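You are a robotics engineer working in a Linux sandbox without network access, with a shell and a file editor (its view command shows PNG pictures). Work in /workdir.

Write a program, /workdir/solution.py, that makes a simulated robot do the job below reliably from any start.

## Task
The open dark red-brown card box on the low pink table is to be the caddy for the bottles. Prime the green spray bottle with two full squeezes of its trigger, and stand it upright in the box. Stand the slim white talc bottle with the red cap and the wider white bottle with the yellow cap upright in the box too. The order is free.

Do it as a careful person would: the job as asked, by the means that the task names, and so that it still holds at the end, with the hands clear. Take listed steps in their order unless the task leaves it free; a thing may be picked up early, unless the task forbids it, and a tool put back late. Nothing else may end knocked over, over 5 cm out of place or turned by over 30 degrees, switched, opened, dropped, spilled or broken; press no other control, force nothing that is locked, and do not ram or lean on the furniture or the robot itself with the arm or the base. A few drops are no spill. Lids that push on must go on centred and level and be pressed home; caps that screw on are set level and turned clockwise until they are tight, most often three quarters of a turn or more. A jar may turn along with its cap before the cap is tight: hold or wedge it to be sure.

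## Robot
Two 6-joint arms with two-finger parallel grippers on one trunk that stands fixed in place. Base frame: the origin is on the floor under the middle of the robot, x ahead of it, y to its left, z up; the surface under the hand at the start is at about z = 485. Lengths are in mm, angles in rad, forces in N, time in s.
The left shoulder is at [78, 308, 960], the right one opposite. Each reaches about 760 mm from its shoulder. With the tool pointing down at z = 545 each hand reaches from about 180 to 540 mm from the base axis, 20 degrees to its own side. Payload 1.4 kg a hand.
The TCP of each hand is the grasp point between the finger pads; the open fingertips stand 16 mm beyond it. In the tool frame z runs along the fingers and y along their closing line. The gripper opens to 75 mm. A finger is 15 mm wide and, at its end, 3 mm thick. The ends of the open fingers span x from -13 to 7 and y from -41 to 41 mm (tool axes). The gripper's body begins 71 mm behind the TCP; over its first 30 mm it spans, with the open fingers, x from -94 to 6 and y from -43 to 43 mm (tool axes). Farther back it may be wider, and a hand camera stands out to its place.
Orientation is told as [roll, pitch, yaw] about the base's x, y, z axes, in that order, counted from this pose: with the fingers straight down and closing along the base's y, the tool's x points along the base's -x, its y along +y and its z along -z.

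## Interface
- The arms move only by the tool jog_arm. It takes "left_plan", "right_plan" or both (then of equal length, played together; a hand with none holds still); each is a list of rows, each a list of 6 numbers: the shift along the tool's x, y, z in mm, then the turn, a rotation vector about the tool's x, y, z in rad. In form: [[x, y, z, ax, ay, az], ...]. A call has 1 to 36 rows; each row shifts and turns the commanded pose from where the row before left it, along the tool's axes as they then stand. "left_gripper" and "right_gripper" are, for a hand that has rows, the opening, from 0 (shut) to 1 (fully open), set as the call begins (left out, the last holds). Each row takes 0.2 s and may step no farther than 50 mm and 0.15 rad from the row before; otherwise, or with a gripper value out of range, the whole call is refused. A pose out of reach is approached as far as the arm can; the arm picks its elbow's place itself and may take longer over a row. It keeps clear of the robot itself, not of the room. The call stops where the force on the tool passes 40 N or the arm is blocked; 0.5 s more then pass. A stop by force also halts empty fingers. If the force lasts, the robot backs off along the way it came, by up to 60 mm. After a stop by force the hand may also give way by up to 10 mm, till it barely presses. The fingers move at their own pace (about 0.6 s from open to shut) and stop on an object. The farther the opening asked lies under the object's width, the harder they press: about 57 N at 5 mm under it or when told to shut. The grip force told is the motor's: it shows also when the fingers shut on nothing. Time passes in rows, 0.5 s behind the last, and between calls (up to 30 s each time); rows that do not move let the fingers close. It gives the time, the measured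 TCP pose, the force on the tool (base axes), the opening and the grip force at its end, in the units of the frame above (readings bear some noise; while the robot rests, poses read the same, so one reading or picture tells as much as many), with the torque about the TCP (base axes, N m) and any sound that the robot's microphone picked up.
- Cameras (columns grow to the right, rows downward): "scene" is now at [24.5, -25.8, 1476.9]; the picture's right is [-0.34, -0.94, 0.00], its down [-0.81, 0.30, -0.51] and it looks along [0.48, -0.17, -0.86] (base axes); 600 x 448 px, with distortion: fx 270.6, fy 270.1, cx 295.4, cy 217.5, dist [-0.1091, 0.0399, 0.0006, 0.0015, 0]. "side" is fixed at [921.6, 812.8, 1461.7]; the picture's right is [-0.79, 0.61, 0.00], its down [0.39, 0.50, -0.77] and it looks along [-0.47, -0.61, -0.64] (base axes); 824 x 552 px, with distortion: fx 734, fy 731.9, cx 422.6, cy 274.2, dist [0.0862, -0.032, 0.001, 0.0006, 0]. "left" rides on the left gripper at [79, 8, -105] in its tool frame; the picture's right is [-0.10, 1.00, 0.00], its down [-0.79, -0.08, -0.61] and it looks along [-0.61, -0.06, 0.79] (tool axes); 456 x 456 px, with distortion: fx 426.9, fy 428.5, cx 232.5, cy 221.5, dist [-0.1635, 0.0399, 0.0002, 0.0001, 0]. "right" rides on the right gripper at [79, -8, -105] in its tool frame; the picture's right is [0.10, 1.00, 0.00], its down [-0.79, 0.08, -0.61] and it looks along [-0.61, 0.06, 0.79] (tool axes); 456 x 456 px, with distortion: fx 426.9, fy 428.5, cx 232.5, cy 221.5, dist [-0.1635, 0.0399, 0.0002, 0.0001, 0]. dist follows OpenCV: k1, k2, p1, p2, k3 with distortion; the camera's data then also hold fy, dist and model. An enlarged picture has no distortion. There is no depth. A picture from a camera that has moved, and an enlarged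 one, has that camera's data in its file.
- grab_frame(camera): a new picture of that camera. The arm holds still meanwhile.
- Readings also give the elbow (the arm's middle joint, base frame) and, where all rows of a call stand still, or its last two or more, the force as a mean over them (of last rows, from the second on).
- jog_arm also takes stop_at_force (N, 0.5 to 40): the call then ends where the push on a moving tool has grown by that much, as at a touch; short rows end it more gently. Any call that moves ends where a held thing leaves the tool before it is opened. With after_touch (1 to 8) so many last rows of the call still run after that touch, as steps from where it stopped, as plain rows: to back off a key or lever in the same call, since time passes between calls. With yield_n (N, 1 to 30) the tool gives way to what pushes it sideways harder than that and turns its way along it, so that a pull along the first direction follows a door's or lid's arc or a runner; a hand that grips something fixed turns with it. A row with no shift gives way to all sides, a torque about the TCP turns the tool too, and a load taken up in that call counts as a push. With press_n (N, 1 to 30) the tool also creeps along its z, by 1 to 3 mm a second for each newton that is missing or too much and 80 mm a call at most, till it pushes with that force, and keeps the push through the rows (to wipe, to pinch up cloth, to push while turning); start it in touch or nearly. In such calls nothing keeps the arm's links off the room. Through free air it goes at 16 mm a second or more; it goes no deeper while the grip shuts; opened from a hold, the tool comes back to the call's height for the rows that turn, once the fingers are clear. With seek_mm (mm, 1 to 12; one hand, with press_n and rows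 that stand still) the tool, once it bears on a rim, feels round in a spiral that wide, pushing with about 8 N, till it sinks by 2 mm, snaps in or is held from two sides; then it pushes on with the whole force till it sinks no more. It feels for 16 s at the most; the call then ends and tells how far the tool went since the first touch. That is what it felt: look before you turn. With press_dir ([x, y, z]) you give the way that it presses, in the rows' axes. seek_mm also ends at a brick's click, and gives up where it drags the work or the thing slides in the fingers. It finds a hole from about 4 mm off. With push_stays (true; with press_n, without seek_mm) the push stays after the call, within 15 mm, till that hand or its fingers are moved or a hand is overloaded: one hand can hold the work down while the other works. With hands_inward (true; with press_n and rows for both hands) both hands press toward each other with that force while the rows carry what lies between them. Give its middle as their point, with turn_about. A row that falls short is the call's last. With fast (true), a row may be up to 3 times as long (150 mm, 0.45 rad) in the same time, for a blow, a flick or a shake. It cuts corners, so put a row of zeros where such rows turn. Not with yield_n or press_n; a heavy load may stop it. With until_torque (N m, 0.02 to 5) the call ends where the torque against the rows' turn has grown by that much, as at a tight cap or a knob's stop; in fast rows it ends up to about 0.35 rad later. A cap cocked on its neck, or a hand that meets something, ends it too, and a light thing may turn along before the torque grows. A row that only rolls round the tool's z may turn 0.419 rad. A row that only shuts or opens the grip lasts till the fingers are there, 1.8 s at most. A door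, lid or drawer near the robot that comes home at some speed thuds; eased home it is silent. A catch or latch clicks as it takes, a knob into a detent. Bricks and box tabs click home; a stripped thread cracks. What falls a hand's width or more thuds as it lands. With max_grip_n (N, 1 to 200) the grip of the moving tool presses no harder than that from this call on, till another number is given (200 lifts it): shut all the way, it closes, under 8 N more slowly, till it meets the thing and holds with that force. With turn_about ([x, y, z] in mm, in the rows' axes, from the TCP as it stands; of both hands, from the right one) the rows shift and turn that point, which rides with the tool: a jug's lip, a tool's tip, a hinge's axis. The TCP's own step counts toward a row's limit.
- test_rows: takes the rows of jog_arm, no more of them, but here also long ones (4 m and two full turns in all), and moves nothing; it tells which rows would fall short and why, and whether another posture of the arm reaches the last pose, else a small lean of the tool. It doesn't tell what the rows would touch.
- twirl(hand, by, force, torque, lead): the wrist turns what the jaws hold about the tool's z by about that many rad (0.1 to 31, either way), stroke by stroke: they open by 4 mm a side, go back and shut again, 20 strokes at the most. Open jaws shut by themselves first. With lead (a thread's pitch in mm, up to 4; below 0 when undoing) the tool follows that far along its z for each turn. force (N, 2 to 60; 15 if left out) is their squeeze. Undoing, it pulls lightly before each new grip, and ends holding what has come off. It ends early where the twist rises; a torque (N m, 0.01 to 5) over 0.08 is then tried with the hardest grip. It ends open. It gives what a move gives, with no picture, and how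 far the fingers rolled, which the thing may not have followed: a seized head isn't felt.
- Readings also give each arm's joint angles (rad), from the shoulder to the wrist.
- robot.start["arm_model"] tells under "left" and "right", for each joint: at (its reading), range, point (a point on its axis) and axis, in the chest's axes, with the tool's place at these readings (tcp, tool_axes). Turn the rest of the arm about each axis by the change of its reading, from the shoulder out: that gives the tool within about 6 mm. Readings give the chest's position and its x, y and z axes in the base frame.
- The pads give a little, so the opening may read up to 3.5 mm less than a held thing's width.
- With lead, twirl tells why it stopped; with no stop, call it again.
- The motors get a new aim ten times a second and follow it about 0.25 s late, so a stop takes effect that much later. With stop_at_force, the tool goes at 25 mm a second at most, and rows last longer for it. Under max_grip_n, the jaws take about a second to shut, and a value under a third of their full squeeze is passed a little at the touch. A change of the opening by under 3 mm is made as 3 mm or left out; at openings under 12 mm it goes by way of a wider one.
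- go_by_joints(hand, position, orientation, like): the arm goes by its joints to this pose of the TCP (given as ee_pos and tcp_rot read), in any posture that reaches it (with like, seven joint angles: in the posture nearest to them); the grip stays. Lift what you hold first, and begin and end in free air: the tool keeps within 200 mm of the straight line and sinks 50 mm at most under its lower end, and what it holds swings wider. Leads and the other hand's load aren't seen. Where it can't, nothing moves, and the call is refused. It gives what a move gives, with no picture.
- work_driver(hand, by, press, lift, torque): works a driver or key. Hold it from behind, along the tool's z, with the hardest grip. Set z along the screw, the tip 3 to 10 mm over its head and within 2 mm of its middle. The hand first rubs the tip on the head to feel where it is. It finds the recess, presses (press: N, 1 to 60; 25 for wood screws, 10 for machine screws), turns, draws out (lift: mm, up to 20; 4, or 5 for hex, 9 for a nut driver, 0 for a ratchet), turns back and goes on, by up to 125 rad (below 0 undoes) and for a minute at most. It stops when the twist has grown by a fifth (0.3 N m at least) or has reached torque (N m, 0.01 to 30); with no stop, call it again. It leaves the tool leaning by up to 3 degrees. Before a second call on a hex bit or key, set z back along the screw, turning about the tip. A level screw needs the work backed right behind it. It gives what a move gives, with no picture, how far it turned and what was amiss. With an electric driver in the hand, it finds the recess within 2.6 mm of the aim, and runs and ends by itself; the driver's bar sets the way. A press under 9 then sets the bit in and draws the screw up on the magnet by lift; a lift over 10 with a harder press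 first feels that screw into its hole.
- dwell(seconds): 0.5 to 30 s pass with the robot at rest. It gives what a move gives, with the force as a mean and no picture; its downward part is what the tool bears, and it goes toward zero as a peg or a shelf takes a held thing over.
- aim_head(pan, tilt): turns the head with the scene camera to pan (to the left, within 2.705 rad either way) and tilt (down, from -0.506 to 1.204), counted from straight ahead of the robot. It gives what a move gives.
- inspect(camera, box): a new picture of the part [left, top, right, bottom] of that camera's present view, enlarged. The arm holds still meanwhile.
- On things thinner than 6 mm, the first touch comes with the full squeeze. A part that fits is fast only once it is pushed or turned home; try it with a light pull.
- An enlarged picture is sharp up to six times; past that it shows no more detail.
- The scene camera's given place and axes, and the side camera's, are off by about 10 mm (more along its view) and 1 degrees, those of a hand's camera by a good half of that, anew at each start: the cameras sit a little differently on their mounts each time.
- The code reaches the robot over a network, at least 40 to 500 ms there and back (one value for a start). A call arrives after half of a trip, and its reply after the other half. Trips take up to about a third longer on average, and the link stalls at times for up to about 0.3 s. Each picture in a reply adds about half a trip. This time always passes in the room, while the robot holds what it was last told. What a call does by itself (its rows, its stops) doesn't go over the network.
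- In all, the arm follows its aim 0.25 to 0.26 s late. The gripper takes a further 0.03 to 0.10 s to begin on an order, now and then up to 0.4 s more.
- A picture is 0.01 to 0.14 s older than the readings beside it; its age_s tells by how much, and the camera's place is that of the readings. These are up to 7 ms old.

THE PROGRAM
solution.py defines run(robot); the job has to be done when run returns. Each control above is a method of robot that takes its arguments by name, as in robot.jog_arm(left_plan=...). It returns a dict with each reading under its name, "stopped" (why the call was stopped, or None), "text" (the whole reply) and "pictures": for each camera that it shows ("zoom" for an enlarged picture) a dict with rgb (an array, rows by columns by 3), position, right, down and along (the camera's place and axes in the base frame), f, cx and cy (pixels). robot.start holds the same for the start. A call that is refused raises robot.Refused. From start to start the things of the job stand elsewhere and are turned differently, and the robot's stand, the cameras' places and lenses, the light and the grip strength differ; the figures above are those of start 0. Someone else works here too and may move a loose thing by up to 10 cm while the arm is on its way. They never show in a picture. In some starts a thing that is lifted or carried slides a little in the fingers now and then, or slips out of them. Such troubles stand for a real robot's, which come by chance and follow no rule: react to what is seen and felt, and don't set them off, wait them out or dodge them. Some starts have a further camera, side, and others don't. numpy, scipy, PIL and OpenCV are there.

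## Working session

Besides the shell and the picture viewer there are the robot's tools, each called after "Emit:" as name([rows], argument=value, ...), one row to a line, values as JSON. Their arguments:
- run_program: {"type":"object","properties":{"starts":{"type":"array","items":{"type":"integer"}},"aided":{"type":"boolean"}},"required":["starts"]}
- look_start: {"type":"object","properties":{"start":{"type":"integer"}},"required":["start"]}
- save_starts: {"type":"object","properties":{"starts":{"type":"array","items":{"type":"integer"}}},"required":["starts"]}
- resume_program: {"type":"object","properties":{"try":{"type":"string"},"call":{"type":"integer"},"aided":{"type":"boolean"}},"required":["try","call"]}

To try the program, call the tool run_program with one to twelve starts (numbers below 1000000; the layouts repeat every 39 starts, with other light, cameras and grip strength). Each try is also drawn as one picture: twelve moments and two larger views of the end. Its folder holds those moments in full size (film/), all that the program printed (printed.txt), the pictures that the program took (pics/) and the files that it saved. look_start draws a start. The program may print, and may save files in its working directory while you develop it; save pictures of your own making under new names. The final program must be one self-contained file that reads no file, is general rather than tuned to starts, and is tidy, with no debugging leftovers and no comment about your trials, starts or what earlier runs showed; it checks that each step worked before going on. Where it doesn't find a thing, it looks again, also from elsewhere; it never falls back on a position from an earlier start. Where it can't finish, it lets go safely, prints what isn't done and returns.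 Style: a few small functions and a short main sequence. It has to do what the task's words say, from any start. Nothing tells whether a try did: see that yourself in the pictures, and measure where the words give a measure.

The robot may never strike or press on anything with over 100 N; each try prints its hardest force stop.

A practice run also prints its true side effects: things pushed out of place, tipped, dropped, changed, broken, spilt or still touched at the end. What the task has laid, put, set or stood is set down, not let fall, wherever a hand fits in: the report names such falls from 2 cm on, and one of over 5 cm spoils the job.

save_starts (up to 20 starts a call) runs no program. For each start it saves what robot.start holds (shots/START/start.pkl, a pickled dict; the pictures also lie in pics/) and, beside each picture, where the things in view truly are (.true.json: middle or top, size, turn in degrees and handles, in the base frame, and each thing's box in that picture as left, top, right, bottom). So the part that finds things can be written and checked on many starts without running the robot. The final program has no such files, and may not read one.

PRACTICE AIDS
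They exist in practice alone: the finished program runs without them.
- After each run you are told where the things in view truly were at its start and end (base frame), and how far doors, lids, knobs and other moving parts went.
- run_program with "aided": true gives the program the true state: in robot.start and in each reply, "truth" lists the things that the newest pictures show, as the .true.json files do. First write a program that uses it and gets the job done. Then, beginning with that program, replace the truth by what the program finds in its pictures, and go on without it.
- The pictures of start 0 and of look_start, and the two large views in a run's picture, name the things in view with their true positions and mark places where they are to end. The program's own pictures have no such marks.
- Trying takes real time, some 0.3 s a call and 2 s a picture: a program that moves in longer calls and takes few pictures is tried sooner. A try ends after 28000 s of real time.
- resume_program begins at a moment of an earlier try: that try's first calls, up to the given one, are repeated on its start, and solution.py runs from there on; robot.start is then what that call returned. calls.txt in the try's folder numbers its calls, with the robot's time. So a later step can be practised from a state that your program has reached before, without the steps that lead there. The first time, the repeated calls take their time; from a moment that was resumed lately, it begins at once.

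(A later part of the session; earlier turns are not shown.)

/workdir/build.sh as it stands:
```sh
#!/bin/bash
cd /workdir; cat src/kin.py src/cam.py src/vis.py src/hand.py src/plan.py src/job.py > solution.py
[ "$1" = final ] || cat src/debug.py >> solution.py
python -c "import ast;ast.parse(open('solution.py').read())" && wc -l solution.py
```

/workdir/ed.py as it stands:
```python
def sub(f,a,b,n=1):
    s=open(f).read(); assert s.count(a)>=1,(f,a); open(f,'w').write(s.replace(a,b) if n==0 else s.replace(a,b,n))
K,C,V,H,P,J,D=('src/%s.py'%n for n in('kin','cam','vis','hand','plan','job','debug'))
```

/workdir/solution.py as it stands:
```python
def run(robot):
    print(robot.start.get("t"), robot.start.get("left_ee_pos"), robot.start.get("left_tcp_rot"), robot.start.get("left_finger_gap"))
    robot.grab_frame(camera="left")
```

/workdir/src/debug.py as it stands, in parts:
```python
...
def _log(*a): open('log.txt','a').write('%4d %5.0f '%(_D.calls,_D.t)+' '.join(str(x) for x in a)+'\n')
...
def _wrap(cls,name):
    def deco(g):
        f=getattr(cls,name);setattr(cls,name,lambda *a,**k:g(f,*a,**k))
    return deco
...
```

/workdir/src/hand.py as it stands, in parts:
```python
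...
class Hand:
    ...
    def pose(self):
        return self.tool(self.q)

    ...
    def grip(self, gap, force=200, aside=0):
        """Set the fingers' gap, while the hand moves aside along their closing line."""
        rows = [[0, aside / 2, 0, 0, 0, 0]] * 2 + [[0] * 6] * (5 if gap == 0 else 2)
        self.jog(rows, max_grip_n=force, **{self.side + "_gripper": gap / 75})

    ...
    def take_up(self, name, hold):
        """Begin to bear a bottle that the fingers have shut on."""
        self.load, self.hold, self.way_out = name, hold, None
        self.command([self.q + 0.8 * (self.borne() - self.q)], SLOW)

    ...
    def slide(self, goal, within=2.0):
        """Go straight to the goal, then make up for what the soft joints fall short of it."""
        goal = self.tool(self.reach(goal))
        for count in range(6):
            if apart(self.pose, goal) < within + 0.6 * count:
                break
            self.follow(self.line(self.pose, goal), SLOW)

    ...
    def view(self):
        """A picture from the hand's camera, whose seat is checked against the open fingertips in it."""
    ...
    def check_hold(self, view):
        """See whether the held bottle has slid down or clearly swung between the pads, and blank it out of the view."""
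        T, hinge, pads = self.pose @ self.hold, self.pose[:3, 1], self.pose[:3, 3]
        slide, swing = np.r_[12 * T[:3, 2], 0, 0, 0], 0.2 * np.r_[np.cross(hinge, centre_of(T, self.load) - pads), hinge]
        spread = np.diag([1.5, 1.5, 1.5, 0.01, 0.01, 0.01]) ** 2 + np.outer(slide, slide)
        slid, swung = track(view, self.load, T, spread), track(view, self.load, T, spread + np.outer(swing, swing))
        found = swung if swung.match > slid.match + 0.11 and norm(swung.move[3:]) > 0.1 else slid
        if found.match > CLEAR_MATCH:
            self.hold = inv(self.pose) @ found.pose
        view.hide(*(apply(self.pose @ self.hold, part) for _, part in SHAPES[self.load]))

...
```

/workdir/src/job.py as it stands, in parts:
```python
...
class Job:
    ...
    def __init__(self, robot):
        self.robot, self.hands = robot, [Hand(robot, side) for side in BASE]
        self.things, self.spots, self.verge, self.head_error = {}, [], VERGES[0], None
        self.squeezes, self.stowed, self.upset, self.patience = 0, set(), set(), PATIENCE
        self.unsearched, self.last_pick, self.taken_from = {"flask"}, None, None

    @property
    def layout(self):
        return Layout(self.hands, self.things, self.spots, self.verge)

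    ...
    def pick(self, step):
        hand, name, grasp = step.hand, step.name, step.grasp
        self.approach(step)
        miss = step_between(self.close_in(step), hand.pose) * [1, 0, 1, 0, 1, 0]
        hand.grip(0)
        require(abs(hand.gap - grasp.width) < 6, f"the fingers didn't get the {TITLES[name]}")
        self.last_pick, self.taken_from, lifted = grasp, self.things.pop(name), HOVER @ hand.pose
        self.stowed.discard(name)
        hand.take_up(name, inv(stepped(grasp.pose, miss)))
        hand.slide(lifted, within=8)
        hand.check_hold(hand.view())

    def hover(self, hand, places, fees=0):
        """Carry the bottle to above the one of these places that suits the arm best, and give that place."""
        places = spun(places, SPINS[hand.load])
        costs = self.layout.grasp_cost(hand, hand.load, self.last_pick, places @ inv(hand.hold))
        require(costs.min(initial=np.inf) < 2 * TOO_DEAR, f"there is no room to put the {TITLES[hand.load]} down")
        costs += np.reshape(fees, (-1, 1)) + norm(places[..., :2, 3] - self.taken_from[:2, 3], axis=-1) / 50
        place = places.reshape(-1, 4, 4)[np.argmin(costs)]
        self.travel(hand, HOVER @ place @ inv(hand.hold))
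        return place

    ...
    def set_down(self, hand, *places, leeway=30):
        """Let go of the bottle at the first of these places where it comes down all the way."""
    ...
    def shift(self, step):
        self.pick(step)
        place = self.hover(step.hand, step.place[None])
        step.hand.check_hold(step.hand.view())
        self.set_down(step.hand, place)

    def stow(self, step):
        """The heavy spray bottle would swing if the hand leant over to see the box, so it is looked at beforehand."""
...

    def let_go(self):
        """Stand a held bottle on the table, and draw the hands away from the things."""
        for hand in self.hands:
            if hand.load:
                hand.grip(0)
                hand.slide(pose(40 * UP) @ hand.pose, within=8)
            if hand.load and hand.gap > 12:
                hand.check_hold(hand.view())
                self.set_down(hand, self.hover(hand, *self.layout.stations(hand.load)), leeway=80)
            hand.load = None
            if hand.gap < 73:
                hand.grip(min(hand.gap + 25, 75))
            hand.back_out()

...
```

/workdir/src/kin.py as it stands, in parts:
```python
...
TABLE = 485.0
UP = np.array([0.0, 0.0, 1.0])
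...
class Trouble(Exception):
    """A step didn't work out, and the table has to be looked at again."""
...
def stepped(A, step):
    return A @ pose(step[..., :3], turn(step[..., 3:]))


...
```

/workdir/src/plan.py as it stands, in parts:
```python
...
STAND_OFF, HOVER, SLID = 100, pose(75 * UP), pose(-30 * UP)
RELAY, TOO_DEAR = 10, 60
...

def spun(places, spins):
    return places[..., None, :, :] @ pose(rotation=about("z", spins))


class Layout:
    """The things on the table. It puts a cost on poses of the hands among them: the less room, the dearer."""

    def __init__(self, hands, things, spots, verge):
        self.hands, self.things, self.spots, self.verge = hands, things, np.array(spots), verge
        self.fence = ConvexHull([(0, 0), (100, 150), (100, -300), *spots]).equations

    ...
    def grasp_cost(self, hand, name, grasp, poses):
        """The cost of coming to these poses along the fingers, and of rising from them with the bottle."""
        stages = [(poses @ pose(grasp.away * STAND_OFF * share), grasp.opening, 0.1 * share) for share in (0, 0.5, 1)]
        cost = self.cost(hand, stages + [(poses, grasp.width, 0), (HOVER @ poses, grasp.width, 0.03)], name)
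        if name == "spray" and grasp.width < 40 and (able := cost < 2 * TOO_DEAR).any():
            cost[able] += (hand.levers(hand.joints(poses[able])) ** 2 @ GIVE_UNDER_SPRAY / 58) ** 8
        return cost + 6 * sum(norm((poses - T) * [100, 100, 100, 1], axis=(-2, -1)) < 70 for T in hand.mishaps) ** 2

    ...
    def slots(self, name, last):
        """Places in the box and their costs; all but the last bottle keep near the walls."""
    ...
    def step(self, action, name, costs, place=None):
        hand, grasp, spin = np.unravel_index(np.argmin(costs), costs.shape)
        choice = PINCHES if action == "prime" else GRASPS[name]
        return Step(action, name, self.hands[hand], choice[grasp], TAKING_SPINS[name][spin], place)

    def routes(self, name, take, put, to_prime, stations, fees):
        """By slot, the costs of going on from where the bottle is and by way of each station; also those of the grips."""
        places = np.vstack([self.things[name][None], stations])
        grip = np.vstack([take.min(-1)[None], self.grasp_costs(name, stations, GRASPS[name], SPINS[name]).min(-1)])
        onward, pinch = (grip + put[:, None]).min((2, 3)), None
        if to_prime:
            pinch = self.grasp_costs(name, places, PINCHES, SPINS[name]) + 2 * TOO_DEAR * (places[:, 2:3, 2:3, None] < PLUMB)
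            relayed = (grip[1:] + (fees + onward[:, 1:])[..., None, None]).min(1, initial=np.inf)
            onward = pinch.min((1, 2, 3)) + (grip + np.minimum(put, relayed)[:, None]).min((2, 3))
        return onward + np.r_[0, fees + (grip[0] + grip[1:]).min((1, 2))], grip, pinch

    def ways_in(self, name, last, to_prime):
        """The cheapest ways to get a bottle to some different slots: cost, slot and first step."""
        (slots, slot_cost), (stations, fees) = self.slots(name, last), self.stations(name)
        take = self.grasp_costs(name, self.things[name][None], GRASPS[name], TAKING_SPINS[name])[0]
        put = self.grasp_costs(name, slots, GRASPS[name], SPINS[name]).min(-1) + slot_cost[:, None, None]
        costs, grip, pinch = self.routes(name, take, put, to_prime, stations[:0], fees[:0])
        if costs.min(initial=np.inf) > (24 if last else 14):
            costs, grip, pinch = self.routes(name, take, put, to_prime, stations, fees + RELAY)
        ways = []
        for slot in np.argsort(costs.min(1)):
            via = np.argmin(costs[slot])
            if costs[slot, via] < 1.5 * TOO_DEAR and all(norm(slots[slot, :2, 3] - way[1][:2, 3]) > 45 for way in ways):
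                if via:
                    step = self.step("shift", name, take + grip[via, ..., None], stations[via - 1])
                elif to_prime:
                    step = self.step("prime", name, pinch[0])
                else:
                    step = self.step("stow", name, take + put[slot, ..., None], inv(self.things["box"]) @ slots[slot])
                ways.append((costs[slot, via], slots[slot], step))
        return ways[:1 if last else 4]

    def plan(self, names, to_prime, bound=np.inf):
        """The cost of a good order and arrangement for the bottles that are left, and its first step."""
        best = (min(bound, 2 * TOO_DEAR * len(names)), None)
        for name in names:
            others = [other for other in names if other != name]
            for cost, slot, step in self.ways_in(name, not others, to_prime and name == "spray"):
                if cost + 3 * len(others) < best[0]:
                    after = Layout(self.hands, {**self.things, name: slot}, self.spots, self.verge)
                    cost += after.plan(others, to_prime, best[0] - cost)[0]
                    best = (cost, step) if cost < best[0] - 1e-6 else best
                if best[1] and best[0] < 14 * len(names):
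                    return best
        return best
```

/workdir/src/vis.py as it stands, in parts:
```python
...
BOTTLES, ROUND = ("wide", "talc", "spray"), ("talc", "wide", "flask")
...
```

```bash
cd /workdir; python - <<'E'
from ed import *
sub(H,'swung.match > slid.match + 0.11','swung.match > slid.match + 0.2')
sub(P,'''def spun(places, spins):''','''def repeats(poses, earlier):
    """For each pose, how many of the earlier ones were much the same."""
    return sum(norm((poses - T) * [100, 100, 100, 1], axis=(-2, -1)) < 70 for T in earlier)


def spun(places, spins):''')
sub(P,'''        return cost + 6 * sum(norm((poses - T) * [100, 100, 100, 1], axis=(-2, -1)) < 70 for T in hand.mishaps) ** 2''','''        return cost + 6 * repeats(poses, hand.mishaps) ** 2''')
sub(P,'''    def __init__(self, hands, things, spots, verge):
        self.hands, self.things, self.spots, self.verge = hands, things, np.array(spots), verge
''','''    def __init__(self, hands, things, spots, verge, relays):
        self.hands, self.things, self.spots, self.verge, self.relays = hands, things, np.array(spots), verge, relays
''')
sub(P,'''        """The cheapest ways to get a bottle to some different slots: cost, slot and first step."""
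        (slots, slot_cost), (stations, fees) = self.slots(name, last), self.stations(name)
''','''        """The cheapest ways to get a bottle to some different slots: cost, slot and first step.

        A station where the bottle has been put before is dearer, lest it be taken there again and again.
        """
        (slots, slot_cost), (stations, fees) = self.slots(name, last), self.stations(name)
        fees = fees + RELAY + TOO_DEAR / 2 * repeats(stations, self.relays[name])
''')
sub(P,'stations, fees + RELAY)','stations, fees)')
sub(P,'{**self.things, name: slot}, self.spots, self.verge)','{**self.things, name: slot}, self.spots, self.verge, self.relays)')
sub(J,'Layout(self.hands, self.things, self.spots, self.verge)','Layout(self.hands, self.things, self.spots, self.verge, self.relays)')
sub(J,'''        self.unsearched, self.last_pick, self.taken_from = {"flask"}, None, None
''','''        self.unsearched, self.last_pick, self.picked_at = {"flask"}, None, None
        self.relays = {name: [] for name in BOTTLES}
''')
sub(J,'''        self.last_pick, self.taken_from, lifted = grasp, self.things.pop(name), HOVER @ hand.pose
        self.stowed.discard(name)
        hand.take_up(name, inv(stepped(grasp.pose, miss)))
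        hand.slide(lifted, within=8)
''','''        self.last_pick, self.picked_at = grasp, hand.pose
        del self.things[name]
        self.stowed.discard(name)
        hand.take_up(name, inv(stepped(grasp.pose, miss)))
        hand.slide(HOVER @ self.picked_at, within=8)
''')
sub(J,'self.taken_from[:2, 3]','self.picked_at[:2, 3]')
sub(J,'''        self.set_down(step.hand, place)
''','''        self.set_down(step.hand, place)
        self.relays[step.name].append(step.place)
''')
sub(J,'''    def let_go(self):
        """Stand a held bottle on the table, and draw the hands away from the things."""
        for hand in self.hands:
            if hand.load:
                hand.grip(0)
                hand.slide(pose(40 * UP) @ hand.pose, within=8)
            if hand.load and hand.gap > 12:
                hand.check_hold(hand.view())
                self.set_down(hand, self.hover(hand, *self.layout.stations(hand.load)), leeway=80)
''','''    def put_away(self, hand):
        """Stand the held bottle on a free place or, if the hand gets to none, put it back where it was taken."""
        hand.check_hold(hand.view())
        stations, fees = self.layout.stations(hand.load)
        place = self.hover(hand, np.vstack([stations, [self.picked_at @ hand.hold]]), np.r_[fees, TOO_DEAR])
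        self.set_down(hand, place, leeway=80)

    def let_go(self):
        """Stand a held bottle on the table, and draw the hands away from the things."""
        for hand in self.hands:
            if hand.load:
                hand.grip(0)
                hand.slide(pose(np.clip(TABLE + 350 - hand.pose[2, 3], 0, 40) * UP) @ hand.pose, within=8)
            if hand.load and hand.gap > 12:
                self.put_away(hand)
''')
E
./build.sh; grep -n "taken_from" src/*.py; awk 'length>125' solution.py | grep -v '^ *_\|log' | head
```

```text
1423 solution.py
        else: cv2.polylines(im,[(v.project(outline(v,apply(T,rings((165,80)))))*16).round().astype(np.int32)],True,c,1,cv2.LINE_AA,4)
    return 'err %s'%(c-t['centre'][:2])+(' yaw %.0f'%((np.degrees(np.arctan2(T[1,0],T[0,0]))-t['yaw']+90)%180-90) if n in('box','spray') else '')+('' if upright(T) else ' LEAN %.0f'%np.degrees(np.arccos(T[2,2])))
    return 'z %.0f '%(a['centre'][2]-TABLE-{'talc':53,'wide':66,'spray':112}[n])+('%.0f deg'%(np.degrees(np.arctan2(norm(d[:2]),d[2]))-24.5*(n=='spray')))
    return '%s t%.0f h%.0f z%.0f'%(h.side[0],np.degrees(np.arctan2(-T[2,0],-T[2,2])),np.degrees((np.arctan2(-T[0,1],T[1,1])-np.arctan2(*(T[:3,3]-BASE[h.side])[1::-1])+np.pi)%(2*np.pi)-np.pi),T[2,3]-TABLE)
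    open('lead.txt','a').write('%d %s %.0f q %s lead %s miss %s\n'%(_D.calls,h.side[0],pace,h.q.round(2).tolist(),(1000*(inverse(h.side,h.aim)-h.q)).round().astype(int).tolist(),step_between(h.tool(path[-1]),h.pose)[:3]))
```

```bash
cd /workdir; cat >> solution.py <<'E'
_D.forced=set()
@_wrap(Job,'pick')
def _(f,j,st):
    f(j,st)
    if st.name not in _D.forced and st.action=='stow' and st.name!='wide':
        _D.forced.add(st.name);_log('FORCED');raise Trouble('forced test')
@_wrap(Job,'put_away')
def _(f,j,h):
    s=Layout.stations;Layout.stations=lambda L,n:(np.zeros((0,4,4)),np.zeros(0))
    try: f(j,h)
    finally: Layout.stations=s
E
```

```text
(no output)
```

Emit:
run_program(starts=[551,554], aided=true)

```text
start 551: the program ran to its end; ended at 625 s after 394 calls; force stops 0; side effects: none; picture: runs/052_start551/film.png
truly, at the start (base frame, mm): water spray bottle trigger middle [491.0, 107.0, 665.0], turned to -0.0 degrees (shut 0.0, open 20.0); water spray bottle middle [517.0, 123.0, 597.0], turned 31.0 degrees; gift case top [581.0, -81.0, 489.0], turned -143.0 degrees; talc bottle middle [423.0, -24.0, 538.0], turned -64.0 degrees; micellar water bottle middle [363.0, 51.0, 551.0], turned -68.0 degrees; lid middle [363.0, 51.0, 612.0], turned -68.0 degrees; flask cap middle [208.0, -208.0, 703.0], turned 45.0 degrees; white silk posy middle [396.0, -255.0, 597.0], turned 45.0 degrees; talc bottle cap middle [423.0, -24.0, 585.0], turned -64.0 degrees; vacuum flask middle [208.0, -208.0, 596.0], turned 45.0 degrees; small vase middle [400.0, -259.0, 533.0], turned 45.0 degrees; keepsake box middle [581.0, -81.0, 510.0], turned -143.0 degrees; bubble tissue box middle [242.0, -429.0, 533.0], turned 42.0 degrees
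truly, at the end (base frame, mm): water spray bottle trigger middle [587.0, -57.0, 669.0], turned to -0.0 degrees (shut 0.0, open 20.0); water spray bottle middle [613.0, -73.0, 601.0], turned -30.0 degrees; gift case top [581.0, -81.0, 489.0], turned -142.0 degrees; talc bottle middle [588.0, -149.0, 542.0], turned -81.0 degrees; micellar water bottle middle [530.0, -68.0, 555.0], turned -81.0 degrees; flask cap middle [208.0, -208.0, 703.0], turned 45.0 degrees; white silk posy middle [396.0, -255.0, 597.0], turned 45.0 degrees; bubble tissue box middle [242.0, -429.0, 533.0], turned 42.0 degrees; vacuum flask middle [208.0, -208.0, 596.0], turned 45.0 degrees; small vase middle [400.0, -259.0, 533.0], turned 45.0 degrees
truly, parts that move: water spray bottle trigger turns from 0 (shut) to 20 (open) degrees: -0 at the start, -0 to 20 on the way, -0 at the end
Trouble: forced test
Trouble: forced test

start 554: the program ran to its end; ended at 856 s after 519 calls; force stops 0; side effects: none; picture: runs/052_start554/film.png
truly, at the start (base frame, mm): water spray bottle trigger middle [581.0, 154.0, 665.0], turned to -0.0 degrees (shut 0.0, open 20.0); water spray bottle middle [600.0, 129.0, 597.0], turned -54.0 degrees; gift case top [678.0, -83.0, 489.0], turned -77.0 degrees; talc bottle middle [307.0, -122.0, 538.0], turned -21.0 degrees; micellar water bottle middle [535.0, 33.0, 551.0], turned 176.0 degrees; flask cap middle [218.0, -147.0, 703.0], turned 45.0 degrees; white silk posy middle [406.0, -195.0, 597.0], turned 45.0 degrees; talc bottle cap middle [307.0, -122.0, 585.0], turned -21.0 degrees; vacuum flask middle [218.0, -147.0, 596.0], turned 45.0 degrees; small vase middle [410.0, -198.0, 533.0], turned 45.0 degrees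; lid middle [535.0, 33.0, 612.0], turned 176.0 degrees; bubble tissue box middle [252.0, -368.0, 533.0], turned 42.0 degrees
truly, at the end (base frame, mm): water spray bottle trigger middle [731.0, -64.0, 669.0], turned to -0.0 degrees (shut 0.0, open 20.0); water spray bottle middle [701.0, -59.0, 601.0], turned 171.0 degrees; gift case top [678.0, -83.0, 489.0], turned -77.0 degrees; talc bottle middle [619.0, -55.0, 542.0], turned 42.0 degrees; micellar water bottle middle [656.0, -125.0, 555.0], turned 147.0 degrees; white silk posy middle [406.0, -195.0, 597.0], turned 45.0 degrees; flask cap middle [218.0, -147.0, 703.0], turned 45.0 degrees; bubble tissue box middle [252.0, -368.0, 533.0], turned 42.0 degrees
truly, parts that move: water spray bottle trigger turns from 0 (shut) to 20 (open) degrees: -0 at the start, -0 to 20 on the way, -0 at the end; desk lamp switch slides from 0 (shut) to 2 (open) mm: -0 at the start, -0 to -0 on the way, -0 at the end
Trouble: forced test
Trouble: the talc bottle isn't where it was
Trouble: forced test
```

```bash
cd /workdir; for s in 551 554; do echo == $s; grep -E "STEP|FORCED|TROUBLE|lower|  lean" $(ls -d runs/*_start$s | tail -1)/log.txt | sed 's/\(lower [lr] t[-0-9]* h[-0-9]* z[0-9]*\).*->/\1 ->/' | cut -c1-130; done
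```

```text
== 551
  25    47 STEP 10s stow wide r t30 h-17 z77
  65   108  lower r t30 h-7 z81 -> 0 xy [1.8 0.7] gap 43.9
  66   108  lean z 5 0 deg
  74   124 STEP 13s stow talc r t30 h-34 z84
  93   162 FORCED
 111   182  lower r t30 h-4 z84 -> -1 xy [2.8 2. ] gap 29.2
 112   182  lean z 0 0 deg
 125   205 STEP 12s stow talc r t30 h2 z84
 162   267  lower r t30 h-25 z87 -> 6 xy [2.2 0.6] gap 28.9
 163   267  lean z 4 0 deg
 172   284 STEP 2s shift spray l t15 h51 z205 askew 0
 207   328  lower l t16 h-6 z214 -> -8 xy [-0.5  0.7] gap 23.8
 208   328  lean z 1 1 deg
 216   342 STEP 2s shift spray r t60 h-53 z202 askew 15
 254   397  lower r t59 h54 z201 -> -0 xy [1.8 0.9] gap 23.8
 255   397  lean z 1 -2 deg
 263   416 STEP 1s prime spray r t78 h-34 z152 askew 0
 296   473 STEP 1s stow spray r t50 h61 z202 askew 0
 317   504 FORCED
 334   523  lower r t50 h60 z200 -> 0 xy [2.2 1.6] gap 23.8
 335   523  lean z 0 0 deg
 347   548 STEP 1s stow spray r t50 h64 z202 askew 0
 385   608  lower r t50 h-48 z205 -> 2 xy [3.3 1.2] gap 23.8
 386   608  lean z 5 1 deg
 394   624 STEP 0s None
== 554
  23    41 STEP 37s stow wide r t60 h-35 z123
  71   135  lower r t59 h-44 z127 -> 2 xy [3.9 0. ] gap 26.5
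  72   135  lean z 5 1 deg
  82   153 STEP 7s stow talc l t70 h-30 z95
 104   195 FORCED
 122   216  lower l t70 h-30 z95 -> 0 xy [ 2.4 -3.3] gap 29.0
 123   216  lean z 1 1 deg
 137   241 STEP 5s stow talc l t65 h-22 z78
 154   279 TROUBLE the talc bottle isn't where it was
 172   318 STEP 5s stow talc l t65 h-23 z78
 223   408  lower l t65 h4 z82 -> 10 xy [ 2.7 -1.4] gap 28.2
 224   408  lean z 5 4 deg
 234   427 STEP 2s prime spray l t90 h51 z154 askew 0
 275   492 STEP 2s shift spray l t67 h55 z147 askew 0
 311   546  lower l t67 h28 z146 -> 2 xy [ 1.9 -1.1] gap 31.1
 312   546  lean z 2 -1 deg
 322   564 STEP 2s shift spray r t40 h30 z203 askew -28
 356   617  lower r t38 h-65 z196 -> 9 xy [ 0.3 -0.1] gap 23.8
 357   617  lean z 1 2 deg
 369   636 STEP 1s stow spray r t60 h-64 z202 askew 0
 392   668 FORCED
 411   688  lower r t60 h-65 z201 -> 1 xy [2.5 2.5] gap 23.8
 412   688  lean z 1 0 deg
 425   713 STEP 2s shift spray l t30 h9 z204 askew 0
 460   764  lower l t30 h24 z204 -> 2 xy [ 1.3 -0.3] gap 23.8
 461   764  lean z 1 0 deg
 469   779 STEP 1s stow spray r t70 h-36 z201 askew 0
 509   836  lower r t70 h-31 z203 -> 3 xy [3.1 0.6] gap 23.8
 510   836  lean z 5 -1 deg
 519   856 STEP 0s None
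```

```bash
cd /workdir && ./build.sh final && wc solution.py && grep -n -i "forced\|debug\|open(\|truth" solution.py | head -20; python -c "import solution" && echo ok
```

```text
1296 solution.py
 1296  8750 69052 solution.py
ok
```

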